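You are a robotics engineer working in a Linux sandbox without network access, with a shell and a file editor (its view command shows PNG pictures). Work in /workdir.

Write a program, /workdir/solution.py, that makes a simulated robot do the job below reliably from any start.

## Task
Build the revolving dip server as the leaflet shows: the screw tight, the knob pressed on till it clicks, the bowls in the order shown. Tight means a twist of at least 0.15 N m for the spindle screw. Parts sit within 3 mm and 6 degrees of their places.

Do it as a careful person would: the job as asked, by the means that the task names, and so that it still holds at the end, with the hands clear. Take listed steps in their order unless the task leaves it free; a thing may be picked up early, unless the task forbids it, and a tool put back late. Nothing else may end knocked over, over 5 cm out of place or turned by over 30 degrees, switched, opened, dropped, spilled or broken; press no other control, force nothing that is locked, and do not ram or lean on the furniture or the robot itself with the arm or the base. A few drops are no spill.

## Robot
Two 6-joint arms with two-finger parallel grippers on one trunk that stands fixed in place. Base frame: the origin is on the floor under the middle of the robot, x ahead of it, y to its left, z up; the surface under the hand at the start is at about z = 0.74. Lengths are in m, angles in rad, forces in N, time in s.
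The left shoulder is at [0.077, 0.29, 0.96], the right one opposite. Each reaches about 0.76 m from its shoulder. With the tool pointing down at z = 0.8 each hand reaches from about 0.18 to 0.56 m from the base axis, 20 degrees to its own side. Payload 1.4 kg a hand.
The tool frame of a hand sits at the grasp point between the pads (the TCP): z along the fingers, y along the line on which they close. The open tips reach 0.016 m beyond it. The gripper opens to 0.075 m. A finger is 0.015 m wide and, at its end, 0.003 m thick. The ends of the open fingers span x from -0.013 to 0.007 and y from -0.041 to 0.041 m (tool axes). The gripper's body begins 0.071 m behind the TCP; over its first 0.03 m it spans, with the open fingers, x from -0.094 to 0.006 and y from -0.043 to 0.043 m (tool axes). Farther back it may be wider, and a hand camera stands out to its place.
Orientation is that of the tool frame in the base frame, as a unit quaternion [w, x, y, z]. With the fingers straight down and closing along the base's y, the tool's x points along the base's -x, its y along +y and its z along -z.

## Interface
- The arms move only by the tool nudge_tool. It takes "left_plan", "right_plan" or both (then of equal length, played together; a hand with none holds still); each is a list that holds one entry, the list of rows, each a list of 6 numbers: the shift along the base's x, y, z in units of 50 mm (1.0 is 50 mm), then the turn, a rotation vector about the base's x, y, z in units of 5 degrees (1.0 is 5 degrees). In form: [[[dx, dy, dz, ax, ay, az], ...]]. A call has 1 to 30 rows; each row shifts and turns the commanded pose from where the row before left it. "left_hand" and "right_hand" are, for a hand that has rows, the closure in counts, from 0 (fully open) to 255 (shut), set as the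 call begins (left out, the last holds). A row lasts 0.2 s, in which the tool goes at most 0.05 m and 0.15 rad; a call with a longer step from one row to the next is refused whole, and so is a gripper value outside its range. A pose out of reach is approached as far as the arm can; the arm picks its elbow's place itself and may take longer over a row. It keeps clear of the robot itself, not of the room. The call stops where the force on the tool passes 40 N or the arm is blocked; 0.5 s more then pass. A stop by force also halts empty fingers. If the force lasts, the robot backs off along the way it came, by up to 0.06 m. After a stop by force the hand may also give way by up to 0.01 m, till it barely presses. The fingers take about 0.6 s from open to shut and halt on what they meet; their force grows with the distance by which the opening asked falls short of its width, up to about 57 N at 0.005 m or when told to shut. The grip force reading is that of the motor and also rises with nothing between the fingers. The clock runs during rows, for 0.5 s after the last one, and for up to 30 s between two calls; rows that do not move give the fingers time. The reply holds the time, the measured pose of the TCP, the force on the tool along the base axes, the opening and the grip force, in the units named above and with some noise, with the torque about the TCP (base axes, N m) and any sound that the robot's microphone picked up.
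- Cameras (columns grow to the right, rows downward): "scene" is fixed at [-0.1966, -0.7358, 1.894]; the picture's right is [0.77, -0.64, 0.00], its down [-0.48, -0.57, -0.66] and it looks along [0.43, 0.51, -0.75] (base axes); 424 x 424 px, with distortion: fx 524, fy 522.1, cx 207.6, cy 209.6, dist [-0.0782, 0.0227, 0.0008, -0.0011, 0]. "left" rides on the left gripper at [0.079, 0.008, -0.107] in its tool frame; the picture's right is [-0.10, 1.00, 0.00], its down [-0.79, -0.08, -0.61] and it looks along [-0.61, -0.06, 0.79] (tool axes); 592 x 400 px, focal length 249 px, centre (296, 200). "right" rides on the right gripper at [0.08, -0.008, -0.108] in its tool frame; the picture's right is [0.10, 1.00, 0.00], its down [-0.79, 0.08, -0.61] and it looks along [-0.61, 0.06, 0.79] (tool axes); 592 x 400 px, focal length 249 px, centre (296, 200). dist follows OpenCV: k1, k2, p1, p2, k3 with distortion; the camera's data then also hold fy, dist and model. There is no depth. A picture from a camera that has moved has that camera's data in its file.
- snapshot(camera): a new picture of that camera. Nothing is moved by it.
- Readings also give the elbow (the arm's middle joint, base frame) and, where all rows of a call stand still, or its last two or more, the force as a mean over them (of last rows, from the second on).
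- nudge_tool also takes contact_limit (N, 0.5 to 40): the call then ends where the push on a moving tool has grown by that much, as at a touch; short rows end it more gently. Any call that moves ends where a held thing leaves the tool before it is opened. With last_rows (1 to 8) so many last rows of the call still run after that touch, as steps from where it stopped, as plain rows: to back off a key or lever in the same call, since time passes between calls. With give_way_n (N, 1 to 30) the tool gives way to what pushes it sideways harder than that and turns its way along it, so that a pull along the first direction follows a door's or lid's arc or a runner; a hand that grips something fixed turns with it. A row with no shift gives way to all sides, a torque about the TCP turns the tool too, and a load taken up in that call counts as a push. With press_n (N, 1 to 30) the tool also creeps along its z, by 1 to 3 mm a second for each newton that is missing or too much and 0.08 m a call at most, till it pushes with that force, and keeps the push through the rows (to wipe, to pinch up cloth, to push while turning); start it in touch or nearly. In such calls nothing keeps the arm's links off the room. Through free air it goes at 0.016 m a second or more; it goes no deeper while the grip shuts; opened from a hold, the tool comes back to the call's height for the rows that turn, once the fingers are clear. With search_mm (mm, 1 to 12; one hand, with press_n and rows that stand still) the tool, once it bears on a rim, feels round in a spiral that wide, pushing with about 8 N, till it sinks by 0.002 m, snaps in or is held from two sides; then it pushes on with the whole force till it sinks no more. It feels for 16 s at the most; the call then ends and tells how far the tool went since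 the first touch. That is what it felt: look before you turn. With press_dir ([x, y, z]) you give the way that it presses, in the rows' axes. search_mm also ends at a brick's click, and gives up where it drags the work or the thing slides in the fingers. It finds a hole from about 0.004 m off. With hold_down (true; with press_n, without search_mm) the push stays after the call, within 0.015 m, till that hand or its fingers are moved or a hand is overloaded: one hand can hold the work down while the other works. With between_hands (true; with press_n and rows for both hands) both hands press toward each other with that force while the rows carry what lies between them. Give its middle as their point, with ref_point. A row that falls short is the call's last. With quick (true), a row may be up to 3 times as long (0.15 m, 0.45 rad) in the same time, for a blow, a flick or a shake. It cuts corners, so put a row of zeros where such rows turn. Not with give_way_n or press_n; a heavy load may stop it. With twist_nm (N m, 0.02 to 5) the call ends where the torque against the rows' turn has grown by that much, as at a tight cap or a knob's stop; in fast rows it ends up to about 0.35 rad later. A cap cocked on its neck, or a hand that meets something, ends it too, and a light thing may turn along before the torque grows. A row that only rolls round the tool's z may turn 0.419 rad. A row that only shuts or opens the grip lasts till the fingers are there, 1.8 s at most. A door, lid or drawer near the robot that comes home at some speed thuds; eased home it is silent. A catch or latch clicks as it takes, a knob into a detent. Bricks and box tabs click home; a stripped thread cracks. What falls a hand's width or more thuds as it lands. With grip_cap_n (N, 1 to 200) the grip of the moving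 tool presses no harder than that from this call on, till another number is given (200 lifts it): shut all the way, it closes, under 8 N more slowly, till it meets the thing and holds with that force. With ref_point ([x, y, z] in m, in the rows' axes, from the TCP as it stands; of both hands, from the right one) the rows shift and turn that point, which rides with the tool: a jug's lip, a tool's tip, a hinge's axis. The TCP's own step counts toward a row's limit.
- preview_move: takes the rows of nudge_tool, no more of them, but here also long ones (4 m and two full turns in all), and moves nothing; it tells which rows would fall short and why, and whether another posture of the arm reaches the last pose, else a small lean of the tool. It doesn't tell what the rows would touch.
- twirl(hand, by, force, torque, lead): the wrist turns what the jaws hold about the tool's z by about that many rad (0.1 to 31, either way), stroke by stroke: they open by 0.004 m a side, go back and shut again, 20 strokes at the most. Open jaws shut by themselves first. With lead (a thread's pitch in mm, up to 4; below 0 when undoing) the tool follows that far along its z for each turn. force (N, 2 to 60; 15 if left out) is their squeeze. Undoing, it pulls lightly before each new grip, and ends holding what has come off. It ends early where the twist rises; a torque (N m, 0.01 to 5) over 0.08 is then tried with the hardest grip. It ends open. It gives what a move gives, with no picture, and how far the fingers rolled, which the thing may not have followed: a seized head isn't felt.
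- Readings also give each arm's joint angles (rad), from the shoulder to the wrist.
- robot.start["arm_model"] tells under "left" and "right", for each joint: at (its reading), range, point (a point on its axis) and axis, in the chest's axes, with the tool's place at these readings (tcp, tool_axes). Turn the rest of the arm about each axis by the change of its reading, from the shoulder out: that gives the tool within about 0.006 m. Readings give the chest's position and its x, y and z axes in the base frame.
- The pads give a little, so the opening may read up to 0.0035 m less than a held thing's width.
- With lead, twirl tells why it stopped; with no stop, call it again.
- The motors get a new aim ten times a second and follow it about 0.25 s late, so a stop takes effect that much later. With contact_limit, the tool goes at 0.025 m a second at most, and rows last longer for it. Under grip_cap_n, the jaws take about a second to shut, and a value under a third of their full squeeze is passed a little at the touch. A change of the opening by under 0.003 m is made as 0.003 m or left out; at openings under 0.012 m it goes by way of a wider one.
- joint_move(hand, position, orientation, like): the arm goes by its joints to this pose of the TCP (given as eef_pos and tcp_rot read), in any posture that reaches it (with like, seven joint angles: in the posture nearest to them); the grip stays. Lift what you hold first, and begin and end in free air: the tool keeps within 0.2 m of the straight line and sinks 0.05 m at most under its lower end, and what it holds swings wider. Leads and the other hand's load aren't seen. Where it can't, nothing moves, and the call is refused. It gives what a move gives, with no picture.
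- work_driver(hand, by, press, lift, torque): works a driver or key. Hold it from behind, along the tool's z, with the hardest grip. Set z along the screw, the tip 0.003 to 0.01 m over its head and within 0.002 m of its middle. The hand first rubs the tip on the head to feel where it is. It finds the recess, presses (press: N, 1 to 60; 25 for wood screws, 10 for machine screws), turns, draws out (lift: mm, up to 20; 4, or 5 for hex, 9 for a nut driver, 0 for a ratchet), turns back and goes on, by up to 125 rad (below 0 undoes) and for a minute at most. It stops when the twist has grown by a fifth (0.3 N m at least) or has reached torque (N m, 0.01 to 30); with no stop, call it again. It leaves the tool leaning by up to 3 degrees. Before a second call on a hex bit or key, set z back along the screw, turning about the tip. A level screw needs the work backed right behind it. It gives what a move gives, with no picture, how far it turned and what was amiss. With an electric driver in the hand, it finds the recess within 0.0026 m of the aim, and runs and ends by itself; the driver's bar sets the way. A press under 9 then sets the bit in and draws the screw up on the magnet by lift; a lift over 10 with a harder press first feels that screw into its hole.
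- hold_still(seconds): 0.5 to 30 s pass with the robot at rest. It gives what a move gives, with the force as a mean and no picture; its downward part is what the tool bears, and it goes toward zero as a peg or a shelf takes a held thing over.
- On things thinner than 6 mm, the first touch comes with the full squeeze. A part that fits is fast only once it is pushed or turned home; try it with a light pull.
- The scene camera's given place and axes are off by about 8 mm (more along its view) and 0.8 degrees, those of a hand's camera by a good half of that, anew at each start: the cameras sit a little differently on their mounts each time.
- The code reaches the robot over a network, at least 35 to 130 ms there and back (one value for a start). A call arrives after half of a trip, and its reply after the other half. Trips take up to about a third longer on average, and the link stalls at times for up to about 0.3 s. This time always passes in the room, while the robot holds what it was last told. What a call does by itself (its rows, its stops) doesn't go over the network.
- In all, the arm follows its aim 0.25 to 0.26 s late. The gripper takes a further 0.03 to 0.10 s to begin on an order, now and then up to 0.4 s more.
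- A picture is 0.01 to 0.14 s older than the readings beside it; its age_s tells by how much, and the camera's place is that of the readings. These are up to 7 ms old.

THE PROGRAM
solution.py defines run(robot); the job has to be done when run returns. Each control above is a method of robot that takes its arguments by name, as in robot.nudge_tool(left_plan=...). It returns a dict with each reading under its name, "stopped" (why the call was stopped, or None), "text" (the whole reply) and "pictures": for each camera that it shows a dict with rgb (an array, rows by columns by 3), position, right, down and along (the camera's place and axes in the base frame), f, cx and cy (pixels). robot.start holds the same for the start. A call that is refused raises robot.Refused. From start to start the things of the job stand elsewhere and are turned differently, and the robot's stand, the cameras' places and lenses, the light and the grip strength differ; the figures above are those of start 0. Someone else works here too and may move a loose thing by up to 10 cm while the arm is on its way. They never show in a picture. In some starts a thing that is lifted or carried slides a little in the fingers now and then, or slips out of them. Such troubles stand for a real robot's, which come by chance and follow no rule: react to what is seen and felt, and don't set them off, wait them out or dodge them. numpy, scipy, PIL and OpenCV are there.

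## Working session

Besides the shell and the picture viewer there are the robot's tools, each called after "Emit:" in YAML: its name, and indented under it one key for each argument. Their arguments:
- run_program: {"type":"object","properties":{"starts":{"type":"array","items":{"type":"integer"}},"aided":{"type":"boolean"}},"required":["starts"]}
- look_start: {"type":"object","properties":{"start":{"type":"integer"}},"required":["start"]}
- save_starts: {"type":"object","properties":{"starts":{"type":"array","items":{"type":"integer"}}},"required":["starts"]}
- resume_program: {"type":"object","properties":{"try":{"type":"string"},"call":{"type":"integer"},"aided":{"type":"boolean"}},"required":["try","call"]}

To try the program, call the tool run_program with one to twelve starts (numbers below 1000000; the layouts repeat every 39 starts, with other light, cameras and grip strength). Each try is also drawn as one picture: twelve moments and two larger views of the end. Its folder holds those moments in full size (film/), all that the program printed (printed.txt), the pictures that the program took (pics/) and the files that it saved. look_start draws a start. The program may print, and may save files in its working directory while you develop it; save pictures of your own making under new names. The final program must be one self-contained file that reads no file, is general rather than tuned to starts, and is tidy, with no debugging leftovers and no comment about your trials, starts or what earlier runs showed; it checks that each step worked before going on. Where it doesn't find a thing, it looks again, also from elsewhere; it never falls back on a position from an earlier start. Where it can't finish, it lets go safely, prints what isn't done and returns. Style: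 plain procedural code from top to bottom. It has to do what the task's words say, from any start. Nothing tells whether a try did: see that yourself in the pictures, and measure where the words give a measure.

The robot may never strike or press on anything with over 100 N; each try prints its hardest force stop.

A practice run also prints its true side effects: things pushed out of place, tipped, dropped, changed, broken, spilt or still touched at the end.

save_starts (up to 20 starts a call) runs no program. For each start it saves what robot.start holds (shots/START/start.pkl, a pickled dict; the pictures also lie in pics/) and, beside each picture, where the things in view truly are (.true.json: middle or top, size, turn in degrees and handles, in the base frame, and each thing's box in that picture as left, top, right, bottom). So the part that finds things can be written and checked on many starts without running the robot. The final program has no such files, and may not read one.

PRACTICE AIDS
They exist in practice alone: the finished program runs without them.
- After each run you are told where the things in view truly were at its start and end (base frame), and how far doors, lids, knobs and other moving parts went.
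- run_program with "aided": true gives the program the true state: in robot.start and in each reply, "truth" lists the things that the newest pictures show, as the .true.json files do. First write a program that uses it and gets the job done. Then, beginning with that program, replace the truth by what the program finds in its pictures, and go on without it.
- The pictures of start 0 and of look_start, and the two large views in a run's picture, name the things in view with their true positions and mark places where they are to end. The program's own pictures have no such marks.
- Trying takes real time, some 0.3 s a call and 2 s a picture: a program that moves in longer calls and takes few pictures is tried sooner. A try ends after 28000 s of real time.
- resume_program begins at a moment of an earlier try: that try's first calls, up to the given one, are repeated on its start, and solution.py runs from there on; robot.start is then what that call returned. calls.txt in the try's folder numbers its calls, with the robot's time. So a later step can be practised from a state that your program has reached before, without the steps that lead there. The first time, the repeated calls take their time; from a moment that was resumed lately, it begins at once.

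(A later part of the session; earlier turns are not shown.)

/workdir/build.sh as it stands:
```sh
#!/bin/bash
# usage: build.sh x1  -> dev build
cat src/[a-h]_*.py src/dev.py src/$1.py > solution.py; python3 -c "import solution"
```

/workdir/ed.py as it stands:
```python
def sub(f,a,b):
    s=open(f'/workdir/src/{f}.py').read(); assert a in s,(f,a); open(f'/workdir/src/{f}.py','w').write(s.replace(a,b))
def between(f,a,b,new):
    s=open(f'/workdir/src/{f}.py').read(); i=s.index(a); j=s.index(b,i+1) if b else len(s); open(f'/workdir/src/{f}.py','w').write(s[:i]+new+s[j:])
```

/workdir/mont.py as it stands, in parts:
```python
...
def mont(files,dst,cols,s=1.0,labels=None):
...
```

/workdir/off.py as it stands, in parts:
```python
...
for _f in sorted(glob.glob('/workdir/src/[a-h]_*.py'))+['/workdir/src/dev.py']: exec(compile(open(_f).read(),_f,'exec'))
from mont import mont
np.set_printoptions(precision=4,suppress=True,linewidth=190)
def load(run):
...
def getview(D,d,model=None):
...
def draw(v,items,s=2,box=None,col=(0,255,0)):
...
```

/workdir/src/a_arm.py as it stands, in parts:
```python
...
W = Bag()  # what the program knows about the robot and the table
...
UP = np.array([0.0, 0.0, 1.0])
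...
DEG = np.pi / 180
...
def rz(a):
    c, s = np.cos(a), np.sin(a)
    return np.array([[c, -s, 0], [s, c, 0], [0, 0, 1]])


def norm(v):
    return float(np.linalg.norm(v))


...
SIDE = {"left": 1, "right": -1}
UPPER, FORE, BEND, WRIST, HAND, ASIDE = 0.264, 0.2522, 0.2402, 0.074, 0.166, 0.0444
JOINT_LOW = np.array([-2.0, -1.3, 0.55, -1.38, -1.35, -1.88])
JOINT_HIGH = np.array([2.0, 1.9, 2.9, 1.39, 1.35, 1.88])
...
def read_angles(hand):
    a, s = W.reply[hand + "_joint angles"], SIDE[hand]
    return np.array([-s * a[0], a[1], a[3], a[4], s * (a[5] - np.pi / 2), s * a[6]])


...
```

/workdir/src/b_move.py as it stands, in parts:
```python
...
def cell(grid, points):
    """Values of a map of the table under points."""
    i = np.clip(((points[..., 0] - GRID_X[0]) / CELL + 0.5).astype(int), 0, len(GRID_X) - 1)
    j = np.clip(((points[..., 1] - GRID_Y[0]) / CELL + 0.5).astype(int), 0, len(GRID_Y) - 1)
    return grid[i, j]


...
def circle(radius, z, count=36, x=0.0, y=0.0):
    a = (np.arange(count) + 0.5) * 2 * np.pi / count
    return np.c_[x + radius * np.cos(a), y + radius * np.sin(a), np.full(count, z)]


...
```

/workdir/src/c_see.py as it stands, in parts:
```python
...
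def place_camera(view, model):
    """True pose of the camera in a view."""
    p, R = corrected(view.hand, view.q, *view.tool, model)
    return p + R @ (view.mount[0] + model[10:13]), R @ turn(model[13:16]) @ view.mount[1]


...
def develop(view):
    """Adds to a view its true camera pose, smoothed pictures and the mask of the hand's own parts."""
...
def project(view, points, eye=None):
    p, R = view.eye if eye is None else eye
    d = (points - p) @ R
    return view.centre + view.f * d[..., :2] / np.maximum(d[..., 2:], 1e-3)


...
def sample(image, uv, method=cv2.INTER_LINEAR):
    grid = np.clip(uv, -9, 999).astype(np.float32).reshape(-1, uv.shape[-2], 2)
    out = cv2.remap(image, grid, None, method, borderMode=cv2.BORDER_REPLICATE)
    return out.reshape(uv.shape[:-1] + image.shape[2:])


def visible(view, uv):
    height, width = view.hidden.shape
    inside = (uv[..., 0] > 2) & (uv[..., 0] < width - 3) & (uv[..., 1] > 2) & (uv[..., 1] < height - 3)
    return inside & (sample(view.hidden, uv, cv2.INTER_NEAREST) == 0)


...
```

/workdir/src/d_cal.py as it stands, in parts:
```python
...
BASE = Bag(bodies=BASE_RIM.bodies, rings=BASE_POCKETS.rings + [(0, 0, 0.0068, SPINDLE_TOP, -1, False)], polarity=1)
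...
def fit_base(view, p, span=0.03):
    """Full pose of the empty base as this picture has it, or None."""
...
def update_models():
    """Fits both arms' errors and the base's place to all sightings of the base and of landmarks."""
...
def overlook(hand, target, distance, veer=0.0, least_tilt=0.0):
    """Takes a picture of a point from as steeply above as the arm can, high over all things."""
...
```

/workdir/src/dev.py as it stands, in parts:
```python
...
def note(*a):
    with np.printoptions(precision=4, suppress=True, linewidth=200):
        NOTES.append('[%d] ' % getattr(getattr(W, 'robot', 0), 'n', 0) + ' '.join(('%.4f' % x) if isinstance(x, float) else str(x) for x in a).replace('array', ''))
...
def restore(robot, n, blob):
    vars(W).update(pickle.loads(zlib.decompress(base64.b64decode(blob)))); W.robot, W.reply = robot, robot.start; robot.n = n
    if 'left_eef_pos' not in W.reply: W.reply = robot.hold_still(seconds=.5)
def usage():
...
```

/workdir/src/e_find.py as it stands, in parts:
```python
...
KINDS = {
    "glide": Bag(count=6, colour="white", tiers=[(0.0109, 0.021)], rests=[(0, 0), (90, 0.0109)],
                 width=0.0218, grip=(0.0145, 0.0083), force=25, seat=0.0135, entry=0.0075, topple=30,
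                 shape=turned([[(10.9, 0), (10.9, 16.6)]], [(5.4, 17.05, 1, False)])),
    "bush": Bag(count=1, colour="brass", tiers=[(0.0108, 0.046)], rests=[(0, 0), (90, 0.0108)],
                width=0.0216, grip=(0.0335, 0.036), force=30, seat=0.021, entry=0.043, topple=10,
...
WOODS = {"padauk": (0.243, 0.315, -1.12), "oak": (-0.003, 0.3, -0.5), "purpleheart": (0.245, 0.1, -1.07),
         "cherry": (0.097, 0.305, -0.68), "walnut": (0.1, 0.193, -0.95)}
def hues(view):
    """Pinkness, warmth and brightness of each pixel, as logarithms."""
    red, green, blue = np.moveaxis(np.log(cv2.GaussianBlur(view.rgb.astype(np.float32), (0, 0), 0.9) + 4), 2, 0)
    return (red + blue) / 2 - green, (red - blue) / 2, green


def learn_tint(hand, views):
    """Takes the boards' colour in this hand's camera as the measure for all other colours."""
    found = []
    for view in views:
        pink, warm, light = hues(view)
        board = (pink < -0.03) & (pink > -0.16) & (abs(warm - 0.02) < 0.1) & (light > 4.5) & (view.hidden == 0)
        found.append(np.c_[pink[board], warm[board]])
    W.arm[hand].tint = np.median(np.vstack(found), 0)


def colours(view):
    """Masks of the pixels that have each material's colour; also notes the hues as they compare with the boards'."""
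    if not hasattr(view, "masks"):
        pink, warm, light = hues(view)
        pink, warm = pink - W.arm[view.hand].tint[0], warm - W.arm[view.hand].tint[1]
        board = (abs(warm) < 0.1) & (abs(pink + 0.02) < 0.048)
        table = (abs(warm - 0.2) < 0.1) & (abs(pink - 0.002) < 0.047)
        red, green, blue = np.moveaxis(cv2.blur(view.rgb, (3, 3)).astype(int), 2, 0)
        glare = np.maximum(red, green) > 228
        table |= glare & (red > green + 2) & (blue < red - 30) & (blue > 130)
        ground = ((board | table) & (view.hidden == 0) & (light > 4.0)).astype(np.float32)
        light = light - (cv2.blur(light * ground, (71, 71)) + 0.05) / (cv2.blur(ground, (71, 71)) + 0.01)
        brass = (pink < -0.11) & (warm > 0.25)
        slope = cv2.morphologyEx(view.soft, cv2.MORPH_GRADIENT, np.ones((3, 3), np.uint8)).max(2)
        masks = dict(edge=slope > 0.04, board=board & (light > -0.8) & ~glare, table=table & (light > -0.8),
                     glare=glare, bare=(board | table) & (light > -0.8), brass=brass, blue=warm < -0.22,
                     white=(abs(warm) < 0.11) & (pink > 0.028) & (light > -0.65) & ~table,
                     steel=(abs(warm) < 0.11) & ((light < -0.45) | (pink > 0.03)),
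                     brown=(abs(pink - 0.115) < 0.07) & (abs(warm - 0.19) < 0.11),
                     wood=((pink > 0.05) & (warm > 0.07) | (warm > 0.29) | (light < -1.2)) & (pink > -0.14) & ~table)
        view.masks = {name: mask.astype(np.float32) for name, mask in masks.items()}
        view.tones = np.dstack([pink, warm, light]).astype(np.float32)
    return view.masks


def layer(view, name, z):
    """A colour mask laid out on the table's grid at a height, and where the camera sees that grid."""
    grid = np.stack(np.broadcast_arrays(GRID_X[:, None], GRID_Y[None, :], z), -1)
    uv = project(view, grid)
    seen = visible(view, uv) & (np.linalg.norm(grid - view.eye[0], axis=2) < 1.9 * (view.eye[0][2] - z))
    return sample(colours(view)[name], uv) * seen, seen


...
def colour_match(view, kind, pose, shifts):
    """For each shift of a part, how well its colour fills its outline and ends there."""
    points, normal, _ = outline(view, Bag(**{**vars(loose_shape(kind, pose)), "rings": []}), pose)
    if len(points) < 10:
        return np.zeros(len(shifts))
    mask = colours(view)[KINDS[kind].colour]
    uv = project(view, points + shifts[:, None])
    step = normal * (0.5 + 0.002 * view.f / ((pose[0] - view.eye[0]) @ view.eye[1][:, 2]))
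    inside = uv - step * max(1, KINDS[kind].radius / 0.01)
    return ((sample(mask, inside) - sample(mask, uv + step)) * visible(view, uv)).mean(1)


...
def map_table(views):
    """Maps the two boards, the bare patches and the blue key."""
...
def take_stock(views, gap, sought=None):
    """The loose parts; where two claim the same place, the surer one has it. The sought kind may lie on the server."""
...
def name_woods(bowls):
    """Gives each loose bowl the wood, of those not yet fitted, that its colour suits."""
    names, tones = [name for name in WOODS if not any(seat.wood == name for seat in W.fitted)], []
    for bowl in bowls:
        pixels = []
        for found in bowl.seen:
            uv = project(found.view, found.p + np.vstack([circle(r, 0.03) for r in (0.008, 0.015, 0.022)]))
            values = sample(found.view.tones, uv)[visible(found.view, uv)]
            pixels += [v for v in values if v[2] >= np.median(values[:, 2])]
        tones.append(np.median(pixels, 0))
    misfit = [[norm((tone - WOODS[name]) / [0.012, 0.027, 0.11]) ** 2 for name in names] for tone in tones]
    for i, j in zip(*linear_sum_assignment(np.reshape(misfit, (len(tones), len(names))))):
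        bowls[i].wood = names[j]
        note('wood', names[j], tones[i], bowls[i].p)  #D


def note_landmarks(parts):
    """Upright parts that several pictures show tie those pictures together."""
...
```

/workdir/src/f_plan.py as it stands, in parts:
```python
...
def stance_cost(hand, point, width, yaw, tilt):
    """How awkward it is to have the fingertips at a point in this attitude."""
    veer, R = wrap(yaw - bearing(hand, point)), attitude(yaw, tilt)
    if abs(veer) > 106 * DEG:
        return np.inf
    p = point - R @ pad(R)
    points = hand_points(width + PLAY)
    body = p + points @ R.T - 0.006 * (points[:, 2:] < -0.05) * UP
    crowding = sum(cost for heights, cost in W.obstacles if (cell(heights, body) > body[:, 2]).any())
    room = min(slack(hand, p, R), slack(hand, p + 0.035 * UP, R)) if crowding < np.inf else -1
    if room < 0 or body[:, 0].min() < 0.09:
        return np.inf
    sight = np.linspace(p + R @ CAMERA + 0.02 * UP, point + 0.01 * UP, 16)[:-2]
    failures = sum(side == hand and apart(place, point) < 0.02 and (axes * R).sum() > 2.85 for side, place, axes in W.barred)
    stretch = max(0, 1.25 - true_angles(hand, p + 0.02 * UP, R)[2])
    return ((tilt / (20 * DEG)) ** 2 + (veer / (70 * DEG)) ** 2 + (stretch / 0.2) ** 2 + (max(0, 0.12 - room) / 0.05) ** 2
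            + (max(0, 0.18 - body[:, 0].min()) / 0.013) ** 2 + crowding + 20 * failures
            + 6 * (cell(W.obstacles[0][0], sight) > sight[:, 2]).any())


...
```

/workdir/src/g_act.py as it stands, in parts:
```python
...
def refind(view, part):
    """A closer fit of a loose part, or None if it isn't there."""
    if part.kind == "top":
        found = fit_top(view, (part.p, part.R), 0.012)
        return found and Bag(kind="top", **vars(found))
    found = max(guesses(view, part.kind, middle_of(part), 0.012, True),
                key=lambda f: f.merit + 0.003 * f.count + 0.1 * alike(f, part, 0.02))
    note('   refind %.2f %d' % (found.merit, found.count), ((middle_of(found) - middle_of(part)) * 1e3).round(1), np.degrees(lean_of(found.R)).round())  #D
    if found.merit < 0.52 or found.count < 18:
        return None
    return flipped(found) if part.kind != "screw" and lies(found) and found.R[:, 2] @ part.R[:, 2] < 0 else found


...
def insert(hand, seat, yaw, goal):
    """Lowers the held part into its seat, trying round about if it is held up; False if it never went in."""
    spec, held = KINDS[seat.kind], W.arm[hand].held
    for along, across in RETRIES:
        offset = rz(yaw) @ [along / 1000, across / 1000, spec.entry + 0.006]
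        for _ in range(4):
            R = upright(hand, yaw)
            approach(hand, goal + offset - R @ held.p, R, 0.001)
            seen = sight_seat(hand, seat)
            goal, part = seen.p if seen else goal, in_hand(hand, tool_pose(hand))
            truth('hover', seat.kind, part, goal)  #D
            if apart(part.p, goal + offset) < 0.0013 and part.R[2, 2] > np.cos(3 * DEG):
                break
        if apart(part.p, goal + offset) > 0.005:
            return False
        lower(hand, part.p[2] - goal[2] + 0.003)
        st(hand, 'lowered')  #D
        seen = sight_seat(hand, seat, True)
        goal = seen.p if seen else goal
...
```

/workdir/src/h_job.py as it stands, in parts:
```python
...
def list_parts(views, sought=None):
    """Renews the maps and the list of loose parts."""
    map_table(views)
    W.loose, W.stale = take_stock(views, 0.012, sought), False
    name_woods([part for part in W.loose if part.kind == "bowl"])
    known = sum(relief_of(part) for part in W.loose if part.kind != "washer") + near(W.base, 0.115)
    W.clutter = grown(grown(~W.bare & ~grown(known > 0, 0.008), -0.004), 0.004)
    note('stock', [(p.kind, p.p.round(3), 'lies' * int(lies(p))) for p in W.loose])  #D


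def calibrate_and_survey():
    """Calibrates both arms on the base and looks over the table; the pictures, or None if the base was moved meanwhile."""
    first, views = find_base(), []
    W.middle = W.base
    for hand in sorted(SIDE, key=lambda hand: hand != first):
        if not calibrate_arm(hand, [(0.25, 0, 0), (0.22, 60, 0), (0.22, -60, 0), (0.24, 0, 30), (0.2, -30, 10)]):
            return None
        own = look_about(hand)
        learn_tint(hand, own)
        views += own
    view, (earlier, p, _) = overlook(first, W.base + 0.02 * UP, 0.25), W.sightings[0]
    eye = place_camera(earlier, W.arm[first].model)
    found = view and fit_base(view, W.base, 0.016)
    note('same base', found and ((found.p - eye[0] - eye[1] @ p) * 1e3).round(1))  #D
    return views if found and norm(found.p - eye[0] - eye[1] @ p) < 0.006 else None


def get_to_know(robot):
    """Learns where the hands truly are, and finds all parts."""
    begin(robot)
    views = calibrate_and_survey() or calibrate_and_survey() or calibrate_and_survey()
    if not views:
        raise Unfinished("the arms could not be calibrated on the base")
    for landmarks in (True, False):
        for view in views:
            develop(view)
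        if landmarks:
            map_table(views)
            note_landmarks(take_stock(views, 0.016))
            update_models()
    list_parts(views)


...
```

```bash
cd /workdir && python3 - <<'EOF'
from off import *
D=load('025_start26')
for e in D['log']:
    if e['n'] in (16,17,18,101,102,103,104,105,106,107,194,195,196,197,198,199):
        r=e['r']; k=[x for x in e['args'] if 'plan' in x]
        print(e['n'],e['call'],k and (k[0][0],len(e['args'][k[0]][0])),r.get('t'),r.get('left_eef_pos'),r.get('left_joint angles'),r.get('left_force'),e['extra'][:1])
for n in (18,104,196,199,288): print(n,D['by'][n]['mount'][0]*1e3)
import json
for n in (18,104,196,199): print(json.load(open(D['by'][n]['file'].replace('.png','.json'))))
# how often was the arm still moving at a snapshot?
for r in sorted(glob.glob('runs/025*')):
    D=load(r[5:]); by={e['n']:e for e in D['log']}; dd=[]
    for d in D['views']:
        a,b=by[d['n']-2]['r'],by[d['n']-1]['r']; h=d['hand']
        if h+'_joint angles' in a: dd.append((abs(np.subtract(a[h+'_joint angles'],b[h+'_joint angles'])).max()*1e3,norm(d['mount'][0]-np.median([x['mount'][0] for x in D['views'] if x['hand']==h],0))*1e3,d['n']))
    dd=np.array(dd); print(r,np.percentile(dd[:,0],[50,90,99,100]),np.percentile(dd[:,1],[50,90,99,100]).round(1),dd[dd[:,1]>.6,2])
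EOF
```

```text
16 nudge_tool ('l', 7) 23.0 [0.5385, 0.1425, 0.8843] [0.297, 0.997, 0.0, 0.717, 1.201, 1.508, 0.0] [1.6, 0.2, -0.2] []
17 nudge_tool ('l', 1) 23.8 [0.5387, 0.1426, 0.8841] [0.297, 0.997, 0.0, 0.717, 1.201, 1.506, 0.0] [-1.2, 1.0, 0.3] []
18 snapshot [] None None None None ['taken']
101 nudge_tool ('r', 15) 136.9 [0.3013, 0.4056, 0.9553] [-0.429, 0.009, 0.0, 1.901, 1.094, 1.499, -0.18] [1.6, 0.3, -0.6] []
102 nudge_tool ('l', 16) 140.6 [0.5494, 0.1372, 0.8934] [0.297, 1.051, 0.0, 0.578, 1.255, 1.508, 0.04] [-8.7, 2.3, -1.5] []
103 nudge_tool ('l', 1) 141.4 [0.5455, 0.1382, 0.8895] [0.297, 1.059, 0.0, 0.576, 1.271, 1.508, 0.04] [-7.8, 2.3, -0.8] []
104 snapshot [] None None None None ['taken']
105 nudge_tool ('l', 7) 143.5 [0.4274, 0.0732, 0.9015] [0.548, 0.782, 0.0, 1.04, 1.246, 1.562, 0.003] [4.2, -3.5, 1.0] []
106 nudge_tool ('l', 1) 144.3 [0.426, 0.0742, 0.8996] [0.55, 0.782, 0.0, 1.049, 1.246, 1.562, 0.003] [3.7, -2.4, 1.2] []
107 snapshot [] None None None None ['taken']
194 nudge_tool ('l', 16) 263.5 [0.551, 0.1392, 0.898] [0.291, 1.047, 0.0, 0.569, 1.26, 1.504, 0.037] [-8.5, 2.2, -1.8] []
195 nudge_tool ('l', 1) 264.3 [0.5467, 0.1405, 0.886] [0.291, 1.073, 0.0, 0.564, 1.276, 1.504, 0.037] [-6.2, 3.0, -0.8] []
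196 snapshot [] None None None None ['taken']
197 nudge_tool ('l', 7) 266.4 [0.4257, 0.0719, 0.8996] [0.553, 0.796, 0.0, 1.025, 1.262, 1.564, 0.009] [5.2, -4.2, 1.0] []
198 nudge_tool ('l', 1) 267.2 [0.4269, 0.0712, 0.8986] [0.553, 0.796, 0.0, 1.028, 1.253, 1.564, 0.009] [5.0, -2.7, 1.7] []
199 snapshot [] None None None None ['taken']
18 [  80.0039    7.626  -108.614 ]
104 [  79.9288    7.4601 -108.5951]
196 [  79.8834    7.3902 -108.4823]
199 [  80.025     6.9794 -108.5734]
288 [  79.8586    7.0937 -108.4082]
{'position': [0.4452, 0.1863, 0.9713], 'right': [0.3936, 0.9184, -0.04], 'down': [0.5904, -0.2193, 0.7767], 'along': [0.7046, -0.3294, -0.6286], 'f': 248.6, 'cx': 296.0, 'cy': 200.0, 'age_s': 0.105}
{'position': [0.4502, 0.1791, 0.976], 'right': [0.3577, 0.9326, -0.0485], 'down': [0.5963, -0.1881, 0.7804], 'along': [0.7187, -0.3081, -0.6233], 'f': 248.6, 'cx': 296.0, 'cy': 200.0, 'age_s': 0.092}
{'position': [0.4519, 0.1811, 0.973], 'right': [0.3574, 0.9326, -0.0511], 'down': [0.6006, -0.1876, 0.7772], 'along': [0.7152, -0.3085, -0.6271], 'f': 248.6, 'cx': 296.0, 'cy': 200.0, 'age_s': 0.096}
{'position': [0.3567, 0.123, 1.0017], 'right': [0.598, 0.8015, -0.002], 'down': [0.6019, -0.4474, 0.6614], 'along': [0.5293, -0.3968, -0.75], 'f': 248.6, 'cx': 296.0, 'cy': 200.0, 'age_s': 0.101}
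runs/025_start1 [0.   2.   5.38 8.  ] [0.4 0.6 0.9 1.1] [ 27.  45.  67.  91. 116. 149. 197. 209. 268. 296. 305. 433. 502. 575. 655. 765. 769. 787. 792. 839. 849. 859.]
runs/025_start11 [0. 2. 4. 7.] [0.4 0.6 0.9 0.9] [ 21.  48.  64.  67. 133. 182. 285. 384. 423. 450. 458. 465. 473. 500. 544. 623. 646. 806. 820.]
runs/025_start26 [ 0.    2.   14.32 26.  ] [0.4 0.6 0.9 0.9] [  21.   24.   48.   64.   88.   97.  116.  134.  143.  177.  183.  208.  211.  232.  275.  334.  375.  406.  414.  492.  656.  661.  664.  673.  690.  702.  726.  827.  838.  861.  963.
 1070.]
runs/025_start36 [0.   2.   3.76 9.  ] [0.3 0.6 0.9 0.9] [ 24.  45.  57.  61. 178. 246. 442. 485. 500. 521. 553. 566. 576. 586. 647. 658. 669. 680.]
runs/025_start7 [0.  2.  5.6 9. ] [0.3 0.6 0.8 0.9] [ 21.  45.  48.  88. 238. 299. 528. 723. 726. 776. 805. 829. 863. 898. 909. 945.]
```

```bash
cd /workdir && python3 - <<'EOF'
from off import *
S=pickle.load(open('shots/26/start.pkl','rb'))
print([(j['range']) for j in S['arm_model']['left']['joints']] if 'joints' in S['arm_model']['left'] else S['arm_model']['left'])
for r in sorted(glob.glob('runs/02[345]*/log.pkl')):
    D=load(r.split('/')[1]); out=[]
    for e in D['log']:
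        k=[x for x in e['args'] if 'plan' in x]
        if not k: continue
        h=k[0][:-5]; q=e['r'][h+'_joint angles']
        if q[3]<.66 and len(e['args'][k[0]][0])==1: out.append('%s%d %.2f F%.0f'%(h[0],e['n'],q[3],e['r'][h+'_force'][0]))
    print(r.split('/')[1],[round(D['models'][h][2]*1e3) for h in SIDE],'; '.join(out))
EOF
```

```text
{'at': [0.43127, 0.08779, 0.00017, 1.63363, 1.41023, 1.57621, 0.43476], 'range': [[-2.58309, 3.01942], [-1.53589, 2.05949], [0.0, 0.0], [0.03491, 3.05433], [-1.53589, 1.53589], [0.03491, 3.10669], [-2.05949, 2.05949]], 'point': [[0.06, 0.3, -0.0409], [0.0782, 0.2916, 0.0], [0.0782, 0.2916, 0.0], [0.0992, 0.2819, 0.263], [0.3274, 0.1769, 0.2855], [0.364, 0.1601, 0.2119], [0.3285, 0.1766, 0.1762]], 'axis': [[0.0, 0.0, -1.0], [0.4181, 0.9084, 0.0], [0.0, 0.0, 0.0], [0.4181, 0.9084, 0.0], [0.4181, 0.9084, 0.0], [0.9084, -0.4181, 0.0099], [-0.0112, -0.0008, 0.9999]], 'slides': [False, False, False, False, False, False, False], 'tcp': [0.286, 0.1766, 0.0447], 'tool_axes': [[-0.9999, -0.0034, -0.0112], [-0.0034, 1.0, 0.0007], [0.0112, 0.0008, -0.9999]]}
023_start27 [7, -1] r63 0.64 F-5; r66 0.65 F-3; r326 0.61 F-4
023_start32 [-25, 5] l23 0.65 F4
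024_start13 [3, 1] l70 0.65 F-3
024_start24 [11, 1] l20 0.60 F-1; l23 0.61 F-3; r63 0.63 F-3; r99 0.60 F-1
024_start30 [10, 4] l32 0.63 F-5; l56 0.60 F-5; r99 0.63 F-4; l163 0.58 F-5; r215 0.59 F-6
024_start35 [11, -8] l20 0.59 F-1; l23 0.60 F-4; l56 0.65 F-2; r75 0.64 F-3; l316 0.56 F-1; r344 0.63 F-6
025_start1 [-5, 4] 
025_start11 [-5, -2] r63 0.60 F-4
025_start26 [-7, 1] r75 0.56 F-4; r99 0.62 F-4; l103 0.58 F-8; r167 0.59 F-3; r191 0.65 F-4; l195 0.56 F-6; l207 0.65 F-5; r259 0.62 F-4; r283 0.64 F-4
025_start36 [7, -6] l17 0.62 F-5; r63 0.61 F6; r75 0.66 F-4
025_start7 [-1, 0] l32 0.59 F1; l289 0.64 F-4
```

```bash
cd /workdir && python3 - <<'EOF'
from off import *
D=load('025_start26'); ims=[]
for n in (18,104,196,288):
    v=getview(D,D['by'][n]); ims.append(draw(v,[(BASE,(np.array([.564,.140,.74]),rz(.885)))],1))
mont(ims,'v/a.png',2,1.0,['18','104','196','288'])
for e in D['log']:
    if e['n'] in (16,17,102,103,194,195): print(e['n'],e['r']['left_wrist_torque'],e['r']['left_elbow'],e['r']['left_tcp_rot'])
EOF
```

```text
16 [0.0, 0.07, -0.05] [0.2911, 0.2291, 1.104] [0.107, 0.15, 0.982, -0.048]
17 [0.02, 0.01, -0.05] [0.291, 0.2289, 1.1029] [0.107, 0.15, 0.982, -0.048]
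102 [-0.01, 0.01, -0.04] [0.2981, 0.227, 1.091] [0.121, 0.131, 0.983, -0.052]
103 [-0.07, -0.06, -0.04] [0.2989, 0.2271, 1.089] [0.11, 0.131, 0.984, -0.051]
194 [-0.01, -0.01, 0.01] [0.2979, 0.2281, 1.0918] [0.125, 0.131, 0.982, -0.054]
195 [0.0, -0.04, -0.03] [0.3011, 0.2271, 1.0859] [0.107, 0.13, 0.984, -0.051]
```

View /workdir/v/a.png

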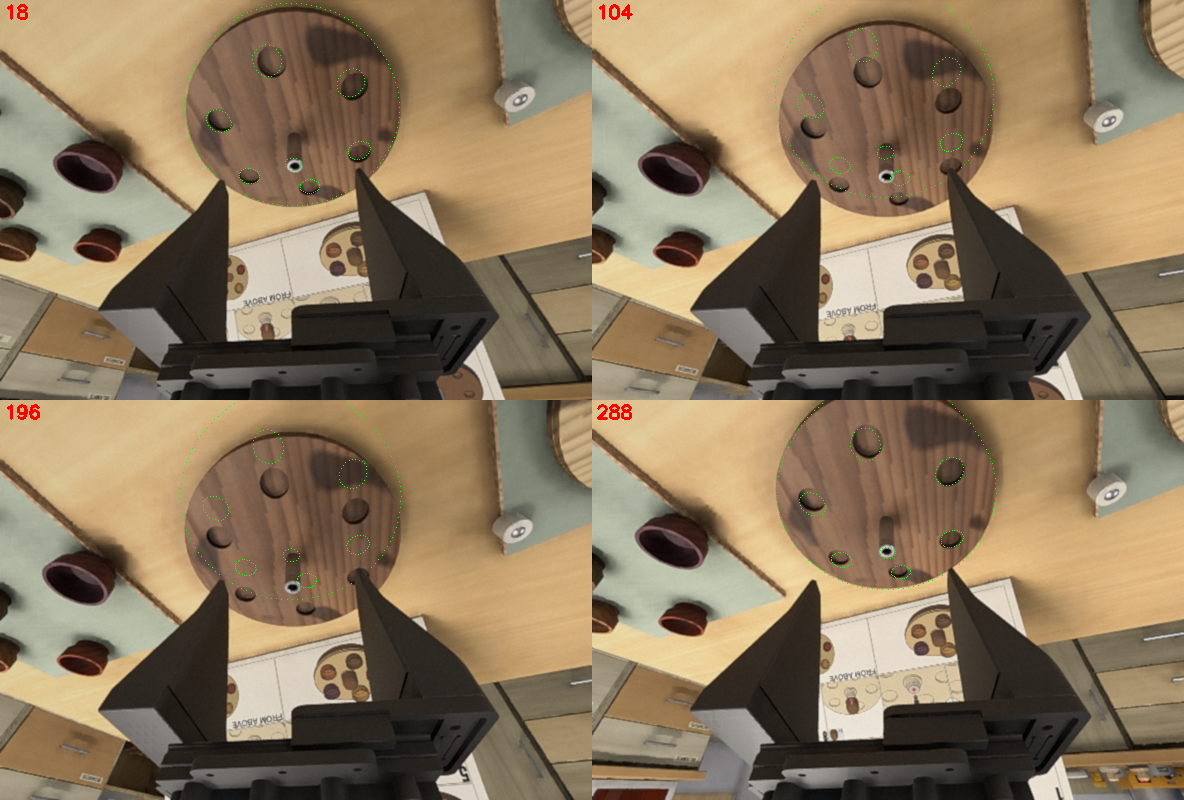

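```bash
cd /workdir && python3 - <<'EOF'
from off import *
rows=[]
for r in sorted(glob.glob('runs/02[2345]*/log.pkl')):
    D=load(r.split('/')[1]); by={e['n']:e for e in D['log']}
    V=[d for d in D['views'] if 'find_base' in d['tag'] or 'calibrate_arm' in d['tag'] or 'calibrate_and' in d['tag']]
    if not V: continue
    b=V[-1]['base']; P=[]
    for d in V:
        v=getview(D,d); f=fit_base(v,b,.02)
        if f: P.append((d,f))
    m=np.median([f.p for d,f in P],0)
    for d,f in P: rows.append((d['q'][2],norm(f.p-m)*1e3,by[d['n']-1]['r'][d['hand']+'_force'][0],d['q'][1],r.split('/')[1],d['n']))
rows.sort()
for x in rows[:16]: print('%.2f err %.1f F %.0f q2 %.2f %s %d'%x)
print('worst'); 
for x in sorted(rows,key=lambda x:-x[1])[:8]: print('%.2f err %.1f F %.0f q2 %.2f %s %d'%x)
EOF
```

```text
0.56 err 29.9 F -6 q2 1.07 025_start26 196
0.58 err 22.5 F -8 q2 1.06 025_start26 104
0.58 err 2.1 F 6 q2 1.10 022_start21 24
0.59 err 1.1 F -1 q2 1.07 024_start35 21
0.60 err 0.6 F -4 q2 1.06 024_start35 24
0.60 err 1.1 F 3 q2 1.08 022_start21 64
0.60 err 1.1 F -1 q2 1.05 024_start24 21
0.60 err 0.6 F -4 q2 1.07 025_start11 64
0.61 err 0.9 F 1 q2 1.07 022_start21 21
0.61 err 1.8 F -3 q2 1.05 024_start24 24
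0.61 err 3.1 F 6 q2 1.07 025_start36 64
0.62 err 2.1 F 5 q2 1.09 022_start21 61
0.62 err 1.6 F -5 q2 1.05 025_start36 18
0.63 err 0.7 F -3 q2 1.05 024_start24 64
0.64 err 0.7 F -5 q2 1.04 023_start27 64
0.65 err 1.3 F -3 q2 1.01 024_start13 71
worst
0.56 err 29.9 F -6 q2 1.07 025_start26 196
0.58 err 22.5 F -8 q2 1.06 025_start26 104
1.03 err 8.4 F 5 q2 0.80 025_start26 199
0.61 err 3.1 F 6 q2 1.07 025_start36 64
1.05 err 3.0 F -3 q2 0.77 024_start13 15
0.70 err 2.8 F -6 q2 1.02 024_start35 64
1.31 err 2.5 F 3 q2 0.71 025_start7 70
1.06 err 2.5 F -2 q2 0.76 022_start13 15
```

```bash
cd /workdir && python3 - <<'EOF'
from ed import *
sub('a_arm','JOINT_LOW = np.array([-2.0, -1.3, 0.55,','JOINT_LOW = np.array([-2.0, -1.3, 0.65,')
between('h_job','    view, (earlier, p, _) = overlook(first','def get_to_know','''    earlier, p, _ = W.sightings[0]
    eye = place_camera(earlier, W.arm[first].model)
    for tilt in (15 * DEG, 30 * DEG):
        view = overlook(first, W.base + 0.02 * UP, 0.25, 0, tilt)
        found = view and fit_base(view, W.base, 0.016)
        note('same base', found and ((found.p - eye[0] - eye[1] @ p) * 1e3).round(1))  #D
        if found and norm(found.p - eye[0] - eye[1] @ p) < 0.006:
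            return views
    return None


''')
sub('h_job','''    views = calibrate_and_survey() or calibrate_and_survey() or calibrate_and_survey()
    if not views:
        raise''','''    for _ in range(4):
        views = calibrate_and_survey()
        if views:
            break
    else:
        raise''')
sub('h_job','''    for landmarks in (True, False):
        for view in views:
            develop(view)
        if landmarks:
            map_table(views)
            note_landmarks(take_stock(views, 0.016))
            update_models()
    list_parts(views)''','''    for view in views:
        develop(view)
    map_table(views)
    note_landmarks(take_stock(views, 0.016))
    update_models()
    W.sightings, W.landmarks = [], []
    for view in views:
        develop(view)
    list_parts(views)''')
sub('h_job','''    known = sum(relief_of''','''    for part in W.loose:
        part.seen = None
    known = sum(relief_of''')
between('e_find','def colours(view):','def layer(','''def tones(view):
    """The hues of each pixel as they compare with the boards'; also which pixels look like board, table and glare."""
    pink, warm, light = hues(view)
    pink, warm = pink - W.arm[view.hand].tint[0], warm - W.arm[view.hand].tint[1]
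    board = (abs(warm) < 0.1) & (abs(pink + 0.02) < 0.048)
    table = (abs(warm - 0.2) < 0.1) & (abs(pink - 0.002) < 0.047)
    red, green, blue = np.moveaxis(cv2.blur(view.rgb, (3, 3)).astype(int), 2, 0)
    glare = np.maximum(red, green) > 228
    table |= glare & (red > green + 2) & (blue < red - 30) & (blue > 130)
    ground = ((board | table) & (view.hidden == 0) & (light > 4.0)).astype(np.float32)
    light = light - (cv2.blur(light * ground, (71, 71)) + 0.05) / (cv2.blur(ground, (71, 71)) + 0.01)
    return pink, warm, light, board, table, glare


def coloured(view, name, uv):
    """How far some pixels have a material's colour, from 0 to 1."""
    if not hasattr(view, "masks"):
        pink, warm, light, board, table, glare = tones(view)
        slope = cv2.morphologyEx(view.soft, cv2.MORPH_GRADIENT, np.ones((3, 3), np.uint8)).max(2)
        masks = dict(edge=slope > 0.04, board=board & (light > -0.8) & ~glare, table=table & (light > -0.8),
                     glare=glare, bare=(board | table) & (light > -0.8), blue=warm < -0.22,
                     brass=(pink < -0.11) & (warm > 0.25),
                     white=(abs(warm) < 0.11) & (pink > 0.028) & (light > -0.65) & ~table,
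                     steel=(abs(warm) < 0.11) & ((light < -0.45) | (pink > 0.03)),
                     brown=(abs(pink - 0.115) < 0.07) & (abs(warm - 0.19) < 0.11),
                     wood=((pink > 0.05) & (warm > 0.07) | (warm > 0.29) | (light < -1.2)) & (pink > -0.14) & ~table)
        view.masks = {key: mask * np.uint8(255) for key, mask in masks.items()}
    return sample(view.masks[name], uv) / np.float32(255)


''')
sub('e_find','return sample(colours(view)[name], uv) * seen, seen','return coloured(view, name, uv) * seen, seen')
sub('e_find','''    mask = colours(view)[KINDS[kind].colour]
    uv = project(view, points + shifts[:, None])''','''    colour, uv = KINDS[kind].colour, project(view, points + shifts[:, None])''')
sub('e_find','((sample(mask, inside) - sample(mask, uv + step)) * visible','((coloured(view, colour, inside) - coloured(view, colour, uv + step)) * visible')
between('e_find','    names, tones = [name','    for i, j in zip(*linear_sum','''    names, looks = [name for name in WOODS if not any(seat.wood == name for seat in W.fitted)], []
    for bowl in bowls:
        pixels = []
        for found in bowl.seen:
            uv = project(found.view, found.p + np.vstack([circle(r, 0.03) for r in (0.008, 0.015, 0.022)]))
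            values = sample(np.dstack(tones(found.view)[:3]).astype(np.float32), uv)[visible(found.view, uv)]
            pixels += [v for v in values if v[2] >= np.median(values[:, 2])]
        looks.append(np.median(pixels, 0))
    misfit = [[norm((tone - WOODS[name]) / [0.012, 0.027, 0.11]) ** 2 for name in names] for tone in looks]
''')
sub('e_find','(len(tones), len(names))','(len(looks), len(names))')
sub('e_find',"names[j], tones[i]","names[j], looks[i]")
sub('f_plan','point + 0.01 * UP, 16)[:-2]','point + 0.005 * UP, 16)[:-2]')
sub('f_plan','+ 6 * (cell(W.obstacles[0][0], sight)','+ 14 * (cell(W.obstacles[0][0], sight)')
EOF
grep -n "colours(\|\.tones" src/*.py *.py | cut -c1-80; python3 rf.py '02[45]*' screw bush glide 2>&1 | cut -c1-900
```

```text
ly.py:19:        m=Bag(**vars(v)); m.rgb=(np.dstack([colours(v)[k] for k in ('wh
solution.py:859:def colours(view):
solution.py:880:        view.tones = np.dstack([pink, warm, light]).astype(np.fl
solution.py:889:    return sample(colours(view)[name], uv) * seen, seen
solution.py:934:    mask = colours(view)[KINDS[kind].colour]
solution.py:1068:            values = sample(found.view.tones, uv)[visible(found
t2.py:23:        put(p[mask],w[mask],(0,0,255)); tb=colours(v)['table']>0; put(p
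t2.py:24:        out.append('%.2f p%.2f w%.2f b%.2f'%(f.score,np.median(p[mask])
glide  54 merit [0.59 0.8  0.84] was [0.59 0.8  0.84] count 61 z sd 0.7 [('24_13', 196, 0.59, 64, 'tilt-0', ''), ('24_13', 260, 0.59, 61, 'tilt-10', '')]
glide lying 4 merit [0.71 0.73 0.77] was [0.7  0.73 0.77] count 37 z sd 0.4 []
bush  9 merit [0.77 0.87 0.91] was [0.77 0.88 0.91] count 53 z sd 2.2 []
bush lying 1 merit [0.85 0.85 0.85] was [0.86 0.86 0.86] count 82 z sd 0.0 []
screw lying 20 merit [0.28 0.78 0.87] was [0.28 0.77 0.9 ] count 11 z sd 0.4 [('25_7', 485, 0.28, 11, 'tilt34', ''), ('25_7', 691, 0.6, 15, 'tilt45', ''), ('25_7', 705, 0.72, 17, 'tilt45', '')]
false [('glide', '24_30', 158, 0.24, 25, False), ('bush', '24_30', 392, 0.23, 20, False), ('glide', '25_7', 284, 0.07, 8, False)]
```

```bash
cd /workdir && python3 - <<'EOF'
from ed import *
sub('g_act','found.merit < 0.52 or found.count < 18','found.merit < 0.52 or found.count < 13')
EOF
cat det.py; (SEED=1 python3 tw3.py $(seq 0 2 38) > /tmp/a.txt &  SEED=1 python3 tw3.py $(seq 1 2 37) > /tmp/b.txt; wait); cat /tmp/a.txt /tmp/b.txt | grep -v "^[0-9]*  " | tr '\n' '|'
```

```text
from off import *
def setup(r):
    D=load(r); D['T']=world(D); vs=D['by']
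    W.sightings=[(Bag(**vs[s[0]]),s[1],s[2]) for s in D['sightings']]; W.landmarks=[]; W.barred=[]; W.empty=[]
    v,p,R=W.sightings[0]; e=place_camera(v,D['models'][v.hand]); W.base=e[0]+e[1]@p; W.base_yaw=np.arctan2(*(e[1]@R)[1::-1,0])
    update_models(); D['models']={h:W.arm[h].model for h in SIDE}; W.middle=W.base
    D['V']=V=[getview(D,d) for d in D['views'] if d['tag']=='survey' or ('look_about' in d['tag'] and d['n']<100)]
    for h in SIDE: learn_tint(h,[v for v in D['V'] if v.hand==h])
    map_table(V); note_landmarks(take_stock(V,.016)); update_models()
    for v in V: develop(v)
    list_parts(V); return D
def report(D):
    T=D['truth0']+[t for d in D['views'] if d['n']<100 for t in d['truth'] or []]; out=[]
    for p in W.loose:
        c=[t for t in T if p.kind in t['name'].split()[-1]]
        if not c: continue
        t=min(c,key=lambda t:apart(t['centre'],middle_of(p))); e=apart(t['centre'],middle_of(p))
        bad=e>.016 or (t['tilt']>45)!=bool(lies(p)) or (p.kind=='bowl' and t['name'].split()[0]!=p.wood)
        if bad or getattr(p,'merit',1)<.75: out.append('%s%s %.2f e%.0f'%('BAD ' if bad else '',p.kind,getattr(p,'merit',1),e*1e3))
    return out
if __name__=='__main__':
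  S=pickle.load(open('v/stock.pkl','rb')) if os.path.exists('v/stock.pkl') else {}
  for r in sorted(os.path.basename(r) for a in sys.argv[1:] for r in glob.glob('runs/'+a)):
    D=setup(r); W.reply={'t':0}; N=NOTES[:]; checkpoint('x'); S[r]=CHECK[-1][2]; NOTES.clear()
    k=max(i for i,n in enumerate(N) if 'wood' in n); N=N[[i for i,n in enumerate(N[:k]) if 'spare' in n or 1][0]:]
    sp=sorted({' '.join(n.split()[2:4]) for n in N if 'spare' in n},key=lambda s:-float(s.split()[1]))[:3]
    print(r,len(W.loose),report(D),sp,' '.join(n.split()[2][:3]+n[n.index('[',3):n.index(']',5)+1] for n in sorted(N) if 'wood' in n),flush=True)
  pickle.dump(S,open('v/stock.pkl','wb'))
0 screw r 36 [ 23 -10  20]>S 6s|2 screw r 18 [ 0 -5  0]> 8s|4 screw r 20 [53 50  0] 7s|6 screw r 16 [30  0  0]> 9s|8 screw r 23 [ 42 -10  20]> 9s|20 screw r 32 [-62  25   0]>S 7s|26 knob r 0 [-14   5   0]>; screw r 35 [-28  40   0]>S; bowl r 13 [33  0  0]> 17s|28 screw r 28 [ 46 -10  20]> 7s|30 bush l 27 [-66 -25   0]> 14s|32 screw r 20 [86 -5  0]> 7s|36 screw r 26 [-9 20  0]>; bowl r 34 [17 20  0]> 8s|38 screw r 40 [-28  10 -40]> 18s|1 screw r 48 [-53  45 -20]>S 7s|7 screw r 44 [-10  40  20]>S 13s|9 screw l 32 [ 7 50  0] 8s|11 bowl r 7 [33 35  0]>; screw l 35 [17 45  0]E> 17s|13 screw r 35 [ 44 -20  20]>S 5s|15 screw l 32 [46 45  0] 7s|17 bush r 21 [  6 -25   0]> 15s|19 screw r 30 [-7 25  0]>S 7s|21 screw r 31 [ 8 35  0]E> 7s|23 knob r 27 [-12  20   0]; bowl r 21 [-66  40   0] 6s|25 screw r 30 [-20  20  20]> 6s|29 screw r 33 [ 6 35  0]E> 6s|31 screw r 17 [-47   5   0]> 7s|35 - 2s|
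```

```bash
cd /workdir && sed -i "s/d\['n'\]<100/d['n']<104/g" det.py && /usr/bin/time -f '%M kB' python3 det.py 025_start11 025_start36 2>&1 | cut -c1-330 && ./build.sh xf
```

```text
bash: line 250: /usr/bin/time: No such file or directory
```

```bash
cd /workdir && grep -c "d\['n'\]<104" det.py; python3 det.py 025_start11 025_start36 2>&1 | cut -c1-330; ./build.sh xf && echo built
```

```text
2
Traceback (most recent call last):
  File "/workdir/det.py", line 24, in <module>
    D=setup(r); W.reply={'t':0}; N=NOTES[:]; checkpoint('x'); S[r]=CHECK[-1][2]; NOTES.clear()
  File "/workdir/det.py", line 11, in setup
    list_parts(V); return D
    ~~~~~~~~~~^^^
  File "/workdir/src/dev.py", line 60, in list_parts
    _list_parts(*a); checkpoint('listed')
                     ~~~~~~~~~~^^^^^^^^^^
  File "/workdir/src/dev.py", line 46, in checkpoint
    CHECK.append((W.robot.n, label, zlib.compress(pickle.dumps(S), 9))); note('=====', len(CHECK) - 1, label, 't=%.0f' % W.reply['t'], usage()); save()
                                                                                                                         ^^^^^^^
AttributeError: 'types.SimpleNamespace' object has no attribute 'reply'
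built
```

```bash
cd /workdir && sed -i 's/^from mont import mont/from mont import mont\nlist_parts=_list_parts; save=lambda:None/' off.py && python3 det.py 025_start11 025_start36 2>&1 | cut -c1-330
```

```text
025_start11 16 [] ['glide 0.54', 'washer 0.52', 'washer 0.51'] che[ 0.1003  0.3285 -0.7747] oak[-0.0273  0.3628 -0.6603] pad[ 0.2375  0.3306 -1.2103] pur[ 0.2013  0.0633 -0.7813] wal[ 0.0949  0.2019 -1.0027]
025_start36 16 ['bowl 0.75 e7'] ['glide 0.62', 'glide 0.59', 'screw 0.50'] che[ 0.0938  0.332  -0.7242] oak[-0.0153  0.3328 -0.4753] pad[ 0.2207  0.2166 -0.8477] pur[ 0.2632  0.1031 -1.2995] wal[ 0.1066  0.1491 -0.7934]
```

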